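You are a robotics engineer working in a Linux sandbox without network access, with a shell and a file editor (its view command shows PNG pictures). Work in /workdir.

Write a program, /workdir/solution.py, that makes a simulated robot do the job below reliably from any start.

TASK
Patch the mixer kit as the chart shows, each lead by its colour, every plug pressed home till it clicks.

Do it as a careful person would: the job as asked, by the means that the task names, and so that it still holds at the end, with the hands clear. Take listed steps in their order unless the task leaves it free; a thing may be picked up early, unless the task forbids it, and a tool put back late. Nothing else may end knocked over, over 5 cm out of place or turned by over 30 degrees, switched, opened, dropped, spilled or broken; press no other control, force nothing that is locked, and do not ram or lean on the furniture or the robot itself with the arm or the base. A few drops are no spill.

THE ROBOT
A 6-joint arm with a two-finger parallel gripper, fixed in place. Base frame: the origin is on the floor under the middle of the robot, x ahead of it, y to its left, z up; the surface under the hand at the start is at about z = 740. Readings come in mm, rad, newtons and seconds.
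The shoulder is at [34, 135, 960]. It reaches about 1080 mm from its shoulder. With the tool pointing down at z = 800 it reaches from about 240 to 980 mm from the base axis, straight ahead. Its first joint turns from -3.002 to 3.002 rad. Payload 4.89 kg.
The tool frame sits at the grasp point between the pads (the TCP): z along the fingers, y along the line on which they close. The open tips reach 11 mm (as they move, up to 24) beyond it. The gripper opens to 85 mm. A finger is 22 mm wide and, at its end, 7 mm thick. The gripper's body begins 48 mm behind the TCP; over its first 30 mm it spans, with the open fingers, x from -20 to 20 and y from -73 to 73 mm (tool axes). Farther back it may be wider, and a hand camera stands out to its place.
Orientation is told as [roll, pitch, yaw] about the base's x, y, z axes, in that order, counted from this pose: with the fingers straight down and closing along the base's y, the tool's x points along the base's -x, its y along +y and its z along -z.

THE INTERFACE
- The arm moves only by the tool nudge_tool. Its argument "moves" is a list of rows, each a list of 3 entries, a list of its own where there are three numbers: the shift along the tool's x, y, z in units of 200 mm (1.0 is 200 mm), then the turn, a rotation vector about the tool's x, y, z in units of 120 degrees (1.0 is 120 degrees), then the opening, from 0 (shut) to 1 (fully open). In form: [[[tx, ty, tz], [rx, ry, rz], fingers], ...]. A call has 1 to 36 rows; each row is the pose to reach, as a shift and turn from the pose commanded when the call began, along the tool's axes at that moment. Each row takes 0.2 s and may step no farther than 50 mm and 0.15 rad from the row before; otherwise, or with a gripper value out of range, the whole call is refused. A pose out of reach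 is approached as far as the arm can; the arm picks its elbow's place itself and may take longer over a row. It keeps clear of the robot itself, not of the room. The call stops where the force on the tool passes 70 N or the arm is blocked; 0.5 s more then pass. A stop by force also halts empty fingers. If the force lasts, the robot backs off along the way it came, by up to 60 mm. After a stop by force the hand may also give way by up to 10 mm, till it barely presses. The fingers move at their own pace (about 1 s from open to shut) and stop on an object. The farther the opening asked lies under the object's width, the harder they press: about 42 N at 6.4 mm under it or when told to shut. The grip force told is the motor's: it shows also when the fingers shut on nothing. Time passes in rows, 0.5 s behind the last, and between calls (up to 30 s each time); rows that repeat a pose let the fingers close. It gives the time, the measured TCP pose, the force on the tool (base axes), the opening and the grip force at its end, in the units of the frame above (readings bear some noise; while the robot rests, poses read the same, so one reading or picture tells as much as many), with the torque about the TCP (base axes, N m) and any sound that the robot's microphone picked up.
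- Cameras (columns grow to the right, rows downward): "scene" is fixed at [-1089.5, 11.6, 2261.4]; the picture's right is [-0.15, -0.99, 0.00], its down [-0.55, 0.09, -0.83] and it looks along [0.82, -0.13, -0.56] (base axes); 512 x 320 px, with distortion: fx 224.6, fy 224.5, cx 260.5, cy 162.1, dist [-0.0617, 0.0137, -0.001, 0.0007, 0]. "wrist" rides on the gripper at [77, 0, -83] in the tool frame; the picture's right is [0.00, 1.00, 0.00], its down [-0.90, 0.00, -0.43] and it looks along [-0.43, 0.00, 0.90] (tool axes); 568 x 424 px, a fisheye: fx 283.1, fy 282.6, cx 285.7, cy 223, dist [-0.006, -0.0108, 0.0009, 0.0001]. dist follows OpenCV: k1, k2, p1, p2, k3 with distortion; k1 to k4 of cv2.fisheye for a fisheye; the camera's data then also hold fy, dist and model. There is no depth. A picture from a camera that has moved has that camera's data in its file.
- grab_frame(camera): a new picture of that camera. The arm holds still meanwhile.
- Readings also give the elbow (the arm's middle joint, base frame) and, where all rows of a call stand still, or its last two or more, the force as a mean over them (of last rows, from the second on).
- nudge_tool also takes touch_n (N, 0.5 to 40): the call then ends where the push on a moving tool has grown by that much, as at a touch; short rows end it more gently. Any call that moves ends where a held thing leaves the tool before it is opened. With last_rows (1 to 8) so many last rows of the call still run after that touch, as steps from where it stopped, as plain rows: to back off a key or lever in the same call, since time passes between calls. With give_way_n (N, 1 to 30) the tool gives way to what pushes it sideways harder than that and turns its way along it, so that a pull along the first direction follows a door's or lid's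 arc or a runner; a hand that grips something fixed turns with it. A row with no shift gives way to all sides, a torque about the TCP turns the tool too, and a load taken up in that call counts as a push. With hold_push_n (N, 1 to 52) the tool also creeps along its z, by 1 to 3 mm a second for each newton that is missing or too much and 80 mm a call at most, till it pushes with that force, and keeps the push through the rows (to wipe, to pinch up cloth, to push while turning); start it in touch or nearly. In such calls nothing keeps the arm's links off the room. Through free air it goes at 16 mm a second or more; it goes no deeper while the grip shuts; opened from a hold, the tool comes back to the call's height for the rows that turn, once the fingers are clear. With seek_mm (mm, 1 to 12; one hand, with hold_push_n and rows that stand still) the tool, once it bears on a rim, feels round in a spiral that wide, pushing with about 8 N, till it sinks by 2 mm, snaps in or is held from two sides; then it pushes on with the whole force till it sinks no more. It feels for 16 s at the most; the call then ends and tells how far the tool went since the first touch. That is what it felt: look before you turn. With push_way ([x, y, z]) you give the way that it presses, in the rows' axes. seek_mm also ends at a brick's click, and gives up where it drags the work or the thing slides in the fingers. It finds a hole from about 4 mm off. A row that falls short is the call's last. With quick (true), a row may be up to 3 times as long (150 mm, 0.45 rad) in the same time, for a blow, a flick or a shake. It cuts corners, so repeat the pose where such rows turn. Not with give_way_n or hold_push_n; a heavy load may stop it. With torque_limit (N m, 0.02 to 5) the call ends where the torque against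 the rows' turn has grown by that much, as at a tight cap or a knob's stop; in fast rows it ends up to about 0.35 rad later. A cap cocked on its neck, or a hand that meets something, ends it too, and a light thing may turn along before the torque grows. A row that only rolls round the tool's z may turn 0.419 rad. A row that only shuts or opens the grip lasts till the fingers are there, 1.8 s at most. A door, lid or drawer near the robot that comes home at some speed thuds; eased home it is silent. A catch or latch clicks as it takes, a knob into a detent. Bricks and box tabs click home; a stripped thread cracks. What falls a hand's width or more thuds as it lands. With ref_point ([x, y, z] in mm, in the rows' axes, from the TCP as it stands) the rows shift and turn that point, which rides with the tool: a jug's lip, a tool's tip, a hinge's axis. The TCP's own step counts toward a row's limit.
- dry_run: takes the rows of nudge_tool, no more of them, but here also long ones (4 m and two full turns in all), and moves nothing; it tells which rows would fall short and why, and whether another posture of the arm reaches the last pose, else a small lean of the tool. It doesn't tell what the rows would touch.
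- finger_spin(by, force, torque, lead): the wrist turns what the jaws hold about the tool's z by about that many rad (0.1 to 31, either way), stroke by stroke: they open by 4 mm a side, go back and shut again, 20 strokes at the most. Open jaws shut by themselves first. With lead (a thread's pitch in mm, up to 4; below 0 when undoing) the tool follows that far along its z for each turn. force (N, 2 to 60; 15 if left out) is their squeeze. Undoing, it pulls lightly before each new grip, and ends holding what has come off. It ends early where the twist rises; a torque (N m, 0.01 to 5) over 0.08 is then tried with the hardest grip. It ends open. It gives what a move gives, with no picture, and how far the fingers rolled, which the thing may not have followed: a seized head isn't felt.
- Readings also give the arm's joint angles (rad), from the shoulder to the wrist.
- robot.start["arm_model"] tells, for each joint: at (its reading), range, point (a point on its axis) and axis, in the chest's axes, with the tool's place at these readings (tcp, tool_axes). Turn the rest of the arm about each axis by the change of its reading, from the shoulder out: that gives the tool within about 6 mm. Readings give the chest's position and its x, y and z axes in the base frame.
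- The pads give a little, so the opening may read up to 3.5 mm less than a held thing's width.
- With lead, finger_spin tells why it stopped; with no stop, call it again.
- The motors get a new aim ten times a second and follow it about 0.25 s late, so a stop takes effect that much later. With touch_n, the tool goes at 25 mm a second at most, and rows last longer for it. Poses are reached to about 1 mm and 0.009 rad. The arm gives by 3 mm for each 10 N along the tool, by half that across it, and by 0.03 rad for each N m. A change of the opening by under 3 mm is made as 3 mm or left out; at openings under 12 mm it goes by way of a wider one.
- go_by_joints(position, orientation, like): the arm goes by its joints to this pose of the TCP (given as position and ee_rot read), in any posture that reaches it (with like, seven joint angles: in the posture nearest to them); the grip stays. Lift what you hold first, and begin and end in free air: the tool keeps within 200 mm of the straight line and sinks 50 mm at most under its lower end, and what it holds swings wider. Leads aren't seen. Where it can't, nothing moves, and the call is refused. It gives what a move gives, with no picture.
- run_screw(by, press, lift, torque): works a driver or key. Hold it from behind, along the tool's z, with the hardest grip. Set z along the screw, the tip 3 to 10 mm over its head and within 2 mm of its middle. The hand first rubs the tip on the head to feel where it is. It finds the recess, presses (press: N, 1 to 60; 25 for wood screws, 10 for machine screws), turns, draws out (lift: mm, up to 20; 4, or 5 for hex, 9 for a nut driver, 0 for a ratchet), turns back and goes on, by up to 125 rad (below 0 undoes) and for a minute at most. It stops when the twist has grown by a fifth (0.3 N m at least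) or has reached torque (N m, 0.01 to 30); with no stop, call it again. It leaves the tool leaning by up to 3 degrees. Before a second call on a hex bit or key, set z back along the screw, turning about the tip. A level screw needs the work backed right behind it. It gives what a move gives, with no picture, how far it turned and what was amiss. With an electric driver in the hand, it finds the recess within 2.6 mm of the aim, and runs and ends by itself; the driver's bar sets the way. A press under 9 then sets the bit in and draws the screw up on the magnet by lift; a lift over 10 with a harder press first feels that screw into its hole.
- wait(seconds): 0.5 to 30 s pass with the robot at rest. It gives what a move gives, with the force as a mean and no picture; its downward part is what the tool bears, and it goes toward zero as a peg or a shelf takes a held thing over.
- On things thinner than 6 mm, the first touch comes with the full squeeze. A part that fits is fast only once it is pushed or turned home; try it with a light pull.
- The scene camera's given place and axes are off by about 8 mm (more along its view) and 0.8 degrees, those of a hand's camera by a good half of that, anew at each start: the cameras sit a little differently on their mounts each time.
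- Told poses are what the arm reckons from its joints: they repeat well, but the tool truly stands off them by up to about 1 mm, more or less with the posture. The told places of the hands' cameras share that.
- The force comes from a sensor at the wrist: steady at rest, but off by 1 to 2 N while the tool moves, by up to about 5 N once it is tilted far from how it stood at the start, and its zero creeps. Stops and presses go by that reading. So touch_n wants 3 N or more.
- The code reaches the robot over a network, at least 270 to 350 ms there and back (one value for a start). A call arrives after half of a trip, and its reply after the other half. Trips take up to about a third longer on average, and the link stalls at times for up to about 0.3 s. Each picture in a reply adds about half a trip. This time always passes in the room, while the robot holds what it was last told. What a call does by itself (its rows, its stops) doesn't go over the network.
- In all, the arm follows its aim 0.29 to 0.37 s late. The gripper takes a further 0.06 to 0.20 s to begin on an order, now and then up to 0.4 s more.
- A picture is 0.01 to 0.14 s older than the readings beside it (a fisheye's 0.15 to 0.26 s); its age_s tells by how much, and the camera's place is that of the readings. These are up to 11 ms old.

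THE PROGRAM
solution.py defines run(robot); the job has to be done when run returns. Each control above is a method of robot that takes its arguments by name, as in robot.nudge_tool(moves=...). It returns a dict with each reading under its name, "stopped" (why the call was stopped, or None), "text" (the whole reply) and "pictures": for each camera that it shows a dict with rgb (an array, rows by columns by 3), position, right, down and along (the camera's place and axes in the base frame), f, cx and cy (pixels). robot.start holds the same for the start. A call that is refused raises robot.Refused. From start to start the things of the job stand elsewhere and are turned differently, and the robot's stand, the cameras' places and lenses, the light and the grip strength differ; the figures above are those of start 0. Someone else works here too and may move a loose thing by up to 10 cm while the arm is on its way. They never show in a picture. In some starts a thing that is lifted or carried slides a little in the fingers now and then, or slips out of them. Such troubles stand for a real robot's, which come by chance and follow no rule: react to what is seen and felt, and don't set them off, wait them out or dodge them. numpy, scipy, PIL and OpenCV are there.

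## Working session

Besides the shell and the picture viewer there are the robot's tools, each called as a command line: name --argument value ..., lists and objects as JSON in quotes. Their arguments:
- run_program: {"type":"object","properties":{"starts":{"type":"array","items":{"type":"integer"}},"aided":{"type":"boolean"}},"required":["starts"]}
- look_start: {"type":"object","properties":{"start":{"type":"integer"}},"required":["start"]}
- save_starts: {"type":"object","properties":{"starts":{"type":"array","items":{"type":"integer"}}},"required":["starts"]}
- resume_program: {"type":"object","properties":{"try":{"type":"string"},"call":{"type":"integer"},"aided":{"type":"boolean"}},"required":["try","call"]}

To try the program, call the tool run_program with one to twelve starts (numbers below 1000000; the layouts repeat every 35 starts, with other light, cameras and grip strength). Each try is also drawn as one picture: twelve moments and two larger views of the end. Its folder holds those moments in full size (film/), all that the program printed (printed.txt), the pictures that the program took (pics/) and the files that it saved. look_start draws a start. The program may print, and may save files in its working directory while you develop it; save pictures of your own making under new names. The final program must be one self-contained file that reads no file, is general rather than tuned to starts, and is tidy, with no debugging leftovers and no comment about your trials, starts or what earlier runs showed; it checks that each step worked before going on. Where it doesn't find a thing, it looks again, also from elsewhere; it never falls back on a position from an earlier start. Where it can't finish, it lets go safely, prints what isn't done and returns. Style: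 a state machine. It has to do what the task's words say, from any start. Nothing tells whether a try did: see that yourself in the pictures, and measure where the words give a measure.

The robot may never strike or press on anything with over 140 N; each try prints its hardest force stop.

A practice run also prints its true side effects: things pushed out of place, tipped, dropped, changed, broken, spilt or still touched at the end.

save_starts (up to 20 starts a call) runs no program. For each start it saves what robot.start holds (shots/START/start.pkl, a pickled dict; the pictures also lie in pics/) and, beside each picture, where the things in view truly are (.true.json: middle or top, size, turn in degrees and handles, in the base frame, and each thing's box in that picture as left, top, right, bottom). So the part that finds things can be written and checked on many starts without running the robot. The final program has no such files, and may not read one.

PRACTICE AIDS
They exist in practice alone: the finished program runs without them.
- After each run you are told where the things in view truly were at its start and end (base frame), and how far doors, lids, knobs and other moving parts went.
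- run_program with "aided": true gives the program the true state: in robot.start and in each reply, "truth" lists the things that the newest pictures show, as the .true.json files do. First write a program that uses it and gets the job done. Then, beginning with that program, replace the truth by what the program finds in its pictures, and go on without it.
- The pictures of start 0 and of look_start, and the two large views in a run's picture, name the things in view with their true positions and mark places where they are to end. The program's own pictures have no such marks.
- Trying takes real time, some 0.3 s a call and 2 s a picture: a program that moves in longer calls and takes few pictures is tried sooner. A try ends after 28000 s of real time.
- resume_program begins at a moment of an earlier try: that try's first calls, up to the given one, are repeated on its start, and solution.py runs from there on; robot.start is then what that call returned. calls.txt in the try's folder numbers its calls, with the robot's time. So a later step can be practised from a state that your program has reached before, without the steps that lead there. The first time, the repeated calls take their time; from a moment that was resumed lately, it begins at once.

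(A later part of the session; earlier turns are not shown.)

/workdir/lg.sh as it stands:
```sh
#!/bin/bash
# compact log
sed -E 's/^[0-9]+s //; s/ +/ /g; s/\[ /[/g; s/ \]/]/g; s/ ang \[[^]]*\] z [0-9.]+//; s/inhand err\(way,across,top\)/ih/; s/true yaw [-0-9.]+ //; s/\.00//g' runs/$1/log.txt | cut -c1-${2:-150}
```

```bash
cd /workdir && cat dev_tail.py dev_note.py dv.py show.py; ls runs | tail -30; nproc; free -g
```

```text
RESUME = None
SNAP = True
KEEP = ("next_plug", "carry", "aim", "lay_down", "pick_up")
HOOKS = {}


import pickle, time as _time
np.set_printoptions(precision=1, suppress=True, linewidth=200)
DEV = {"n": 0, "truth": [], "views": []}
_look = Hand.look
def _dev_look(self):
    r = self.robot.grab_frame(camera="wrist")
    DEV["truth"] = r.get("truth", []); DEV["hand"] = self
    r["hand"] = self.reply; r["mount"] = self.mount; r["call"] = self.robot.n
    DEV["views"].append(r)
    return View(r["pictures"]["wrist"], self.pose, self.width, self.mount)
Hand.look = _dev_look
def _fmt(a):
    if isinstance(a, (float, np.floating)): return f"{a:.2f}"
    if isinstance(a, (list, tuple)): return "[" + " ".join(_fmt(x) for x in a) + "]"
    return str(a)
def _true(colour, mid):
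    T = [t for t in DEV["truth"] if t["name"] == colour + " plug"]
    return min(T, key=lambda t: np.linalg.norm(np.array(t["centre"]) - mid), default=None)
def note(*a, plug=None, grasp=None, snap=None, truth=None):
    s = " ".join(_fmt(x) for x in a)
    if grasp is not None:
        p, R = DEV["hand"].pose
        way = R @ grasp.axes[:, 0]; c = p + R @ grasp.face + way * (grasp.plug.shape["nose"] - 40) / 2
        t = _true(grasp.plug.colour, c)
        if t: s += f" | inhand err(way,across,top) {(np.array(t['centre']) - c) @ R @ grasp.axes} tilt {t['tilt']}"
    if plug is not None:
        c = plug.along((plug.shape["nose"] - 40) / 2); t = _true(plug.colour, c)
        s += f" ang {np.degrees(plug.angles)} z {plug.middle[2]:.1f}"
        if t: s += f" | err {(c - t['centre']) @ plug.axes} true yaw {t['yaw'] + 90} tilt {t['tilt']}"
    if truth is not None:
        s += " | " + " ".join(f"{truth.kit.local(t['centre']).round()} t{t['tilt']}" for t in DEV["truth"] if t["name"] == truth.colour + " plug")
    if snap is not None and SNAP:
        j = snap; k = j.kit
        v = j.look_at(k.world([160, 70, 0]), 470, [j.front], 0.15)
        if v is not None:
            im = np.clip(v.sample(grid(k.world([160, 0, 30]), k.u, -k.v, 440, 290, 2.0)), 0, 255).astype(np.uint8)[:, :, ::-1].copy()
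            cv2.putText(im, f"{j.colour} {j.socket} {a[0]}", (3, 284), 0, 0.5, (0, 0, 255)); cv2.imwrite(f"snap{DEV['n']:02d}.png", im); DEV["n"] += 1
    with open("log.txt", "a") as f: print(f"{DEV['hand'].reply['time']:.0f}s #{len(DEV['views'])} c{DEV['hand'].robot.n}" if "hand" in DEV else "", s, file=f)
class _Counting:
    def __init__(s, r, n): s.r, s.n, s.start, s.Refused = r, n, r.start, r.Refused
    def __getattr__(s, k):
        def f(**kw):
            s.n += 1
            return getattr(s.r, k)(**kw)
        return f
class _P(pickle.Pickler):
    def persistent_id(s, o):
        if isinstance(o, _Counting): return "ROBOT"
        if isinstance(o, type) and globals().get(o.__name__) is o: return o.__name__
class _U(pickle.Unpickler):
    def persistent_load(s, i): return s.robot if i == "ROBOT" else globals()[i]
def run(robot):
    import glob
    robot = _Counting(robot, RESUME[1] if RESUME else 0)
    if RESUME:
        f = sorted(glob.glob(f"/workdir/runs/{RESUME[0]}/st{RESUME[1]:03d}_*.pkl"))[0]
        u = _U(open(f, "rb")); u.robot = robot; name, job = u.load(); job.hand.reply = robot.start; DEV["hand"] = job.hand
        for k, v in Job(robot).__dict__.items(): job.__dict__.setdefault(k, v)
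    else:
        job = Job(robot); name = "find_kit"
    state = getattr(job, name)
    try:
        k = 0
        while state is not None:
            if state.__name__ in KEEP:
                k += 1
                with open(f"st{robot.n:03d}_{k:03d}_{state.__name__}.pkl", "wb") as f: _P(f).dump((state.__name__, job))
            if state.__name__ in HOOKS: state = HOOKS[state.__name__](job)
            else: state = state()
    finally:
        pickle.dump(DEV["views"], open("views.pkl", "wb"))
        print("END", len(job.room.seated) if job.room else None)
import pickle,glob,re,sys
for f in sorted(glob.glob('/workdir/src/*.py')): exec(compile(open(f).read(),f,'exec'))
np.set_printoptions(precision=2,suppress=True,linewidth=160)
STARTS=[0,1,2,3,4,8,11,15,18,20,30,31]
def survey(s):
    D=dict(pickle.load(open(f'/workdir/runs/009_start{s}/survey.pkl','rb')))
    return {k:view_of(r) for k,r in D.items()},D
def calib(V):
    kit=recognise_kit(V['o2'])
    if kit is None: return None
    mount=np.zeros(6); vs=[V[k] for k in ('o2','c1','c2','c3','c4')]
    for reach in (12.,3.):
        S=sight_sockets(vs,kit,reach); kit,mount,miss=fit_kit(S,kit,mount)
        for v in V.values(): v.remount(mount)
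    return kit,mount,miss,S
class _U(pickle.Unpickler):
    def persistent_load(s,i): return None if i=="ROBOT" else globals()[i]
def job(pat): return _U(open(sorted(glob.glob('/workdir/runs/'+pat))[0],'rb')).load()[1]
def replies(run): return pickle.load(open(f'/workdir/runs/{run}/views.pkl','rb'))
def zoom(view,box,sc,pts=(),col=(0,255,0)):
    x0,y0,x1,y1=box
    im=cv2.resize(view.rgb[y0:y1,x0:x1,::-1],None,fx=sc,fy=sc,interpolation=cv2.INTER_CUBIC)
    for q in (view.project(np.array(pts)) if len(pts) else []):
        cv2.circle(im,(int(round((q[0]-x0+.5)*sc-.5)),int(round((q[1]-y0+.5)*sc-.5))),1,col,-1)
    return im
def note(*a,**k): pass

def view_of(r):
    pic=r['pictures']['wrist']
    if 'hand' in r: return View(pic,tool_pose(r['hand']),r['hand']['finger_gap'],r['mount'])
    if 'ee_rot' in r: return View(pic,tool_pose(r),r['finger_gap'])
    R=nearest_rotation(np.column_stack([pic['right'],pic['down'],pic['along']]))@LENS_AXES.T
    return View(pic,(np.array(pic['position'])-R@LENS_PLACE,R),30.)
import sys,pickle,cv2,numpy as np
# show.py out cols scale files...
out,cols,sc=sys.argv[1],int(sys.argv[2]),float(sys.argv[3])
ims=[]
for f in sys.argv[4:]:
    crop=None
    if ':' in f: f,c=f.split(':'); crop=list(map(int,c.split(',')))
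    if f.endswith('pkl'):
        d=pickle.load(open(f,'rb')); d=d.get('pictures',{'w':d}); im=list(d.values())[-1]['rgb'][:,:,::-1]
    else: im=cv2.imread(f)
    if crop: im=im[crop[1]:crop[3],crop[0]:crop[2]]
    im=cv2.resize(im,None,fx=sc,fy=sc,interpolation=cv2.INTER_CUBIC)
    cv2.putText(im,f.split('/')[-1][:-4],(3,14),0,0.5,(0,255,255),1)
    ims.append(im)
h=max(i.shape[0] for i in ims);w=max(i.shape[1] for i in ims)
ims=[cv2.copyMakeBorder(i,0,h-i.shape[0],0,w-i.shape[1],0) for i in ims]
while len(ims)%cols: ims.append(ims[0]*0)
cv2.imwrite(out,np.vstack([np.hstack(ims[i:i+cols]) for i in range(0,len(ims),cols)]))
004_start31
005_start31
006_start31
007_start31
008_start31
009_start0
009_start1
009_start11
009_start15
009_start18
009_start2
009_start20
009_start3
009_start30
009_start31
009_start4
009_start8
010_start30
011_start30
012_start30
013_start30
014_start30
015_start30
016_start30
017_start0
017_start30
018_start0
018_start30
019_start0
019_start30
2
               total        used        free      shared  buff/cache   available
Mem:               3           0           3           0           0           3
Swap:              0           0           0
```

```bash
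cd /workdir && ./lg.sh 019_start30 130 | head -170; ls runs/019_start30 | grep -v '^st' | head -40
```

```text
#6 c12 kit [545.5 105.5 740.2 4.7] 0.35 36 base [105.8 -545.5 -0.2]
#9 c18 ===== green ROUTER
#10 c20 search [-170. 110.] [] []
#11 c22 search [500. 110.] [[513. 19.] [503. -20.]] [0.86 0.81]
#13 c26 measured 0.91 2 | err [-0.9 -0.6 0.3] tilt 90
#13 c26 grasp 60 31 False
#14 c30 gripped 14.80 38.90 | err [-0.8 -0.1 0.7] tilt 90
#14 c30 hang [307. -160. 0.] [-1. -0. 0.] 480 0
#14 c32 hover -90 14.80 [-1. 2. 1.3] None
#15 c34 aim [0. 0.] 0 0.82 | ih [0.6 -0.3 0.5] tilt 1
#15 c34 mouth True [0.4 0. 0.]
#15 c36 enter 5.81 [-2.6 -1.4 5.1]
#15 c37 push 14 9.88 [-0.4 0.3] [-3. -1.6 11.4] None
#15 c38 push 20 12.43 [-0.2 0.2] [-4.4 -1.9 17.2] snap
#16 c42 released False [-0.6 2.1 1.3]
#16 c42 ===== green NETWORK
#17 c44 search [307. -160.] [[379. -146.]] [2.57]
#19 c48 measured 0.92 2 | err [-1.2 1. 0.2] tilt 88
#19 c48 grasp 50 31 False
#20 c51 TOUCHED [0.2 -0. 2.1] [2. -2.4 0.]
#20 c53 gripped 14.80 39.40 | err [-1.4 1. -0.3] tilt 88
#20 c54 hover -90 14.80 [-0.8 3.1 2.] None
#21 c56 aim [0.5 0.] -2.18 0.68 | ih [1.1 -0.4 1.] tilt 1
#21 c56 mouth True [0.2 0.1 0.3]
#21 c58 enter 4.34 [-3.8 -4.8 6.5]
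#21 c59 push 14 7.59 [-0.5 0.8] [-4.9 1.1 12.2] None
#21 c60 push 20 12.82 [-0.5 0.8] [-5.7 0.8 16.2] snap
#22 c64 released False [-1.2 2.9 1.4]
#22 c64 ===== black ENCODER
#23 c66 search [495. 28.] [[437. 73.] [490. 21.]] [1.79 1.64]
#25 c70 measured 0.90 2 | err [0.2 0. -0.9] tilt 90
#25 c70 grasp 55 36 False
#26 c74 gripped 19.90 38.90 | err [0.3 0.4 0.2] tilt 90
#26 c74 hang [221. -160. 0.] [-1. -0. 0.] 480 0
#26 c76 hover -90 19.90 [-1.1 2.9 1.1] None
#27 c78 aim [0.3 0.1] 1.49 0.76 | ih [0.5 -0.6 0.2] tilt 5
#27 c78 mouth True [0.3 0.1 0.1]
#27 c80 enter 2.26 [-3.1 -1. 0.5]
#27 c81 push 14 4.17 [-0.3 0.] [-5.2 -2.8 12.2] None
#27 c82 push 20 8.59 [-0.1 0.1] [-6.2 -3.4 16.3] snap
#28 c86 released False [-0.8 2.5 0.9]
#28 c86 ===== black PROGRAM
#29 c88 search [221. -160.] [[192. -67.]] []
#30 c90 search [160. -120.] [[192. -69.]] []
#31 c92 search [450. -110.] [[187. -68.] [185. -352.]] []
#32 c94 search [160. 110.] [[193. -70.]] []
#33 c96 search [-130. -110.] [] []
#34 c98 search [500. 110.] [] []
#35 c100 search [-170. 110.] [] []
#36 c102 search [660. 60.] [[821. -144.]] [4.03]
#38 c106 measured 0.58 2
#38 c106 ===== black PROGRAM
#39 c108 search [821. -144.] [[826. 120.] [826. -329.]] [3.05 3.84]
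#41 c112 measured 0.56 2 | err [118.6 -536.4 225.9] tilt 0
#41 c112 ===== black PROGRAM
#42 c114 search [660. 60.] [[821. -142.]] [4.03]
#44 c118 measured 0.56 2
#44 c118 ===== black PROGRAM
#45 c120 search [821. -142.] [[827. 122.]] [3.05]
#47 c124 measured 0.53 2 | err [120.4 -540.4 217.8] tilt 0
#47 c124 ===== black PROGRAM
#48 c126 search [660. 60.] [[821. -145.]] [4.03]
#50 c130 measured 0.51 2
#50 c130 ===== black PROGRAM
#51 c132 search [821. -145.] [[826. 119.]] [3.05]
#53 c136 measured 0.54 2 | err [115. -536.2 227.] tilt 0
#53 c136 ===== black PROGRAM
#54 c138 search [660. 60.] [[821. -145.]] [4.03]
#56 c142 measured 0.54 2
#56 c142 ===== yellow CAMERA B
#57 c144 search [-141.4 202.9] [[-141. 203.] [-159. 163.]] [1.79 1.39]
#59 c148 measured 0.97 2 | err [-0.8 1. 0.3] tilt 90
#59 c148 grasp 60 30 False
#60 c152 gripped 14.40 38.70 | err [-0.6 1.3 0.2] tilt 90
#60 c152 hang [55. -185. 0.] [-1. -0. 0.] 480 0.25
#60 c154 hover -180 14.40 [-0.3 -0.3 0.6] None
#61 c156 aim [0.2 0.1] 1.78 0.72 | ih [1. 0.3 0.4] tilt 2
#61 c156 mouth False [0. 0. 0.]
#61 c158 enter -4.24 [-0.4 0.5 2.2]
#61 c158 MISSED 1
#62 c161 aim [0.1 0.1] 1.43 0.71 | ih [0.7 0.2 -0.1] tilt 1
#62 c161 mouth False [0. 0. 0.]
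#62 c163 enter -4.22 [0.2 0.7 2.6]
#62 c164 SEEK 4.60 [0.8 0.2 -4.6] stopped in row 3: it sank and bears again, or is held from two sides; the commanded pose is now 
#62 c165 push 14 5.25 [0.9 -0.1] [0.3 -3. 13.7] None
#62 c166 push 20 5.63 [0.9 0.1] [-0. -4. 19.2] None
#62 c167 push 26 6.59 [0.8 0.9] [-0.1 -4.5 25.1] None
#62 c168 push 26 6.74 [0.4 0.8] [-1.2 -2.2 24.5] None
#62 c169 push 32 7.70 [-0.9 0.7] [-4.2 -4.5 32.4] None
#62 c170 push 38 7.72 [-0.9 0.9] [-3.5 -5.6 37.] None
#62 c171 push 44 11.70 [-0.9 0.9] [-3. -6.4 41.2] None
#62 c172 WITHDRAW 14.40 [-0.1 -0.2 0.]
#62 c172 PUT BACK True
#62 c172 hang [80. -190. 7.] [0. 0. 1.] 480 0
#62 c175 let go 13.90 stopped in row 5: the force on the tool changed by as much as was asked; the commanded pose now lies on the 
#63 c179 laid
#63 c179 ===== yellow CAMERA B
#64 c181 search [50.6 -130.4] [[64. -126.] [-68. -201.]] [0.65 24.22]
#66 c185 measured 0.96 2 | err [0.6 0.8 0.4] tilt 90
#66 c185 grasp 60 30 False
#67 c189 gripped 14.40 39.10 | err [0.7 1.4 0.2] tilt 90
#67 c189 hang [55. -185. 0.] [-1. -0. 0.] 480 0
#67 c191 hover -180 14.40 [-0.5 0. 0.1] None
#68 c193 aim [-0.8 0.] 0 0.74 | ih [0.2 0.4 0.1] tilt 0
#68 c193 mouth True [0. -0.1 0.]
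#68 c195 enter 4.15 [-0.1 0.5 0.1]
#68 c196 push 14 9.89 [-0.6 0.4] [-3.2 -0.5 10.6] snap
#69 c200 released True [-0.4 0.2 -0.3]
#69 c200 ===== yellow IN 3
#70 c202 search [55. -185.] [[48. 94.] [92. 95.]] []
#71 c204 search [160. -120.] [[152. -66.] [-60. 13.] [-40. -29.]] []
#72 c206 search [-130. -110.] [[149. -66.] [146. 86.] [-32. -28.] [115. 88.]] []
#73 c208 search [160. 110.] [[152. -66.] [35. 21.]] []
#74 c210 search [-170. 110.] [[69. 15.] [-32. -41.]] []
#75 c212 search [450. -110.] [] []
#76 c214 search [-330. 60.] [] []
#77 c216 search [500. 110.] [] []
#78 c218 search [660. 60.] [] []
#78 c218 NOT FOUND | [79. -0. 55.] t0 [152. -67. 7.] t90
#78 c218 ===== yellow IN 3
#79 c220 search [68.6 15.1] [[154. -66.]] []
#80 c222 search [160. 110.] [[152. -66.] [33. 23.]] []
#81 c224 search [160. -120.] [[152. -66.] [-60. 14.]] []
#82 c226 search [-130. -110.] [[149. -66.] [146. 85.] [-33. -27.] [133. 89.]] []
#83 c228 search [-170. 110.] [[68. 15.] [-32. -40.]] []
#84 c230 search [-330. 60.] [] []
#85 c232 search [450. -110.] [] []
#86 c234 search [500. 110.] [] []
#87 c236 search [660. 60.] [] []
#87 c236 NOT FOUND | [79. -0. 55.] t0 [152. -67. 7.] t90
#87 c236 ===== red CAMERA A
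#88 c238 search [-138. 85.] [[-137. 41.] [-140. 85.]] [0.67 0.78]
#90 c242 measured 0.95 2 | err [-0.2 0.7 0.3] tilt 90
#90 c242 grasp 60 30 False
#91 c246 gripped 14.40 38.90 | err [-0.2 1. 0.2] tilt 90
#91 c246 hang [-25. -185. 0.] [-1. -0. 0.] 480 0
#91 c248 hover -180 13.90 [-0.5 0. 0.2] None
#92 c250 aim [0.2 0.1] 2.18 0.64 | ih [0.8 -0. 0.4] tilt 3
#92 c250 mouth False [0. 0. 0.]
#92 c252 enter 1.68 [0.3 -0.3 1.6]
#92 c253 push 14 2.76 [0.5 -0.] [3.7 -3. 13.3] None
#92 c254 push 20 5.16 [0.8 0.2] [2. -4.2 17.2] None
#92 c255 push 26 9.51 [0.9 0.2] [2.2 -5.4 22.6] snap
#93 c259 released False [-0.7 0.1 0.1]
#93 c259 ===== red IN 2
#94 c261 search [-25. -185.] [[113. -182.]] [1.94]
#96 c265 measured 0.92 2 | err [-0.5 0.5 0.3] tilt 90
#96 c265 grasp 55 30 False
#97 c269 gripped 14.40 38.70 | err [-0.5 1.1 0.2] tilt 90
#97 c270 hover -180 14.40 [-0.6 0.1 0.5] None
#98 c272 aim [-0.2 0.1] 1.78 0.64 | ih [0.4 1.1 0.3] tilt 4
#98 c272 mouth False [0. 0. 0.]
#98 c274 enter 3.80 [-0.2 0.3 0.1]
#98 c275 push 14 8.88 [0.1 -0.1] [-0.1 -3. 10.9] snap
#99 c279 released True [-0.2 0. 0.4]
#99 c279 ===== blue CAMERA C
#100 c281 search [-144. -53.] [[-145. -53.] [-145. -9.]] [1.49 1.47]
#102 c285 measured 0.94 2 | err [-0.7 0.9 -0.] tilt 90
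#102 c285 grasp 60 30 False
#103 c289 gripped 14.40 38.40 | err [-0.5 1. 0.2] tilt 90
#103 c289 hang [135. -185. 0.] [-1. -0. 0.] 480 0
#103 c291 hover -90 14.40 [-1.5 2.7 0.8] None
#104 c293 aim [-0.1 0.1] 0.74 0.79 | ih [0.1 -0.2 0.5] tilt 1
#104 c293 mouth True [0.3 0.2 0.3]
#104 c295 enter 3.80 [-3.1 -1.6 0.]
#104 c296 push 14 6.23 [-0.5 0.3] [-6. -3.3 13.1] None
#104 c297 push 20 10.27 [-0.6 0.3] [-6.6 -3.6 16.4] snap
#105 c301 released False [-1.1 2.5 0.9]
#105 c301 ===== blue IN 1
#106 c303 search [135. -185.] [[27. -110.]] [1.94]
calls.txt
film
film.png
log.txt
pics
printed.txt
snap00.png
snap01.png
snap02.png
snap03.png
snap04.png
snap05.png
snap06.png
snap07.png
snap08.png
solution.py
views.pkl
```

View /workdir/start0/pics/000_wrist.png

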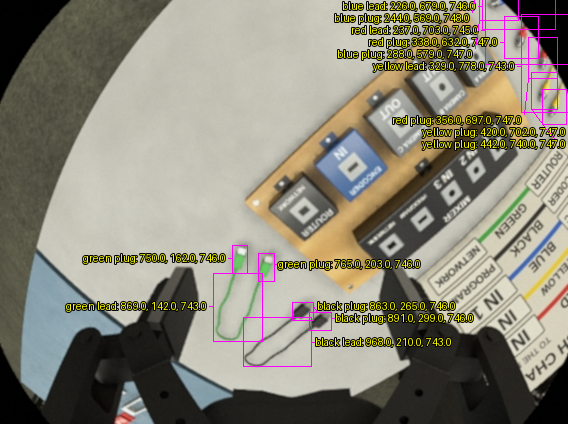

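```bash
cd /workdir && python show.py v/a.png 3 1 runs/019_start30/snap0[0-8].png && ./lg.sh 019_start30 130 | tail -12
```

```text
#105 c301 ===== blue IN 1
#106 c303 search [135. -185.] [[27. -110.]] [1.94]
#108 c307 measured 0.90 2 | err [-0.6 -0.2 0.2] tilt 90
#108 c307 grasp 55 26 False
#109 c311 gripped 14.40 38.90 | err [-0.4 -0.2 0.2] tilt 90
#109 c312 hover -180 14.40 [-0.1 0.2 0.4] None
#110 c314 aim [0.7 0.3] 4.30 0.78 | ih [1.3 0.3 -0.6] tilt 4
#110 c314 mouth True [-0.1 -0.6 -0.1]
#110 c316 enter 2.98 [-0. 0.9 -0.9]
#110 c317 push 14 4.94 [-0.1 0.7] [-0. -1.4 13.3] None
#110 c318 push 20 9.48 [-0.1 0.8] [-0.2 -1.9 16.9] snap
#111 c322 released False [-0.2 0. 0.6]
```

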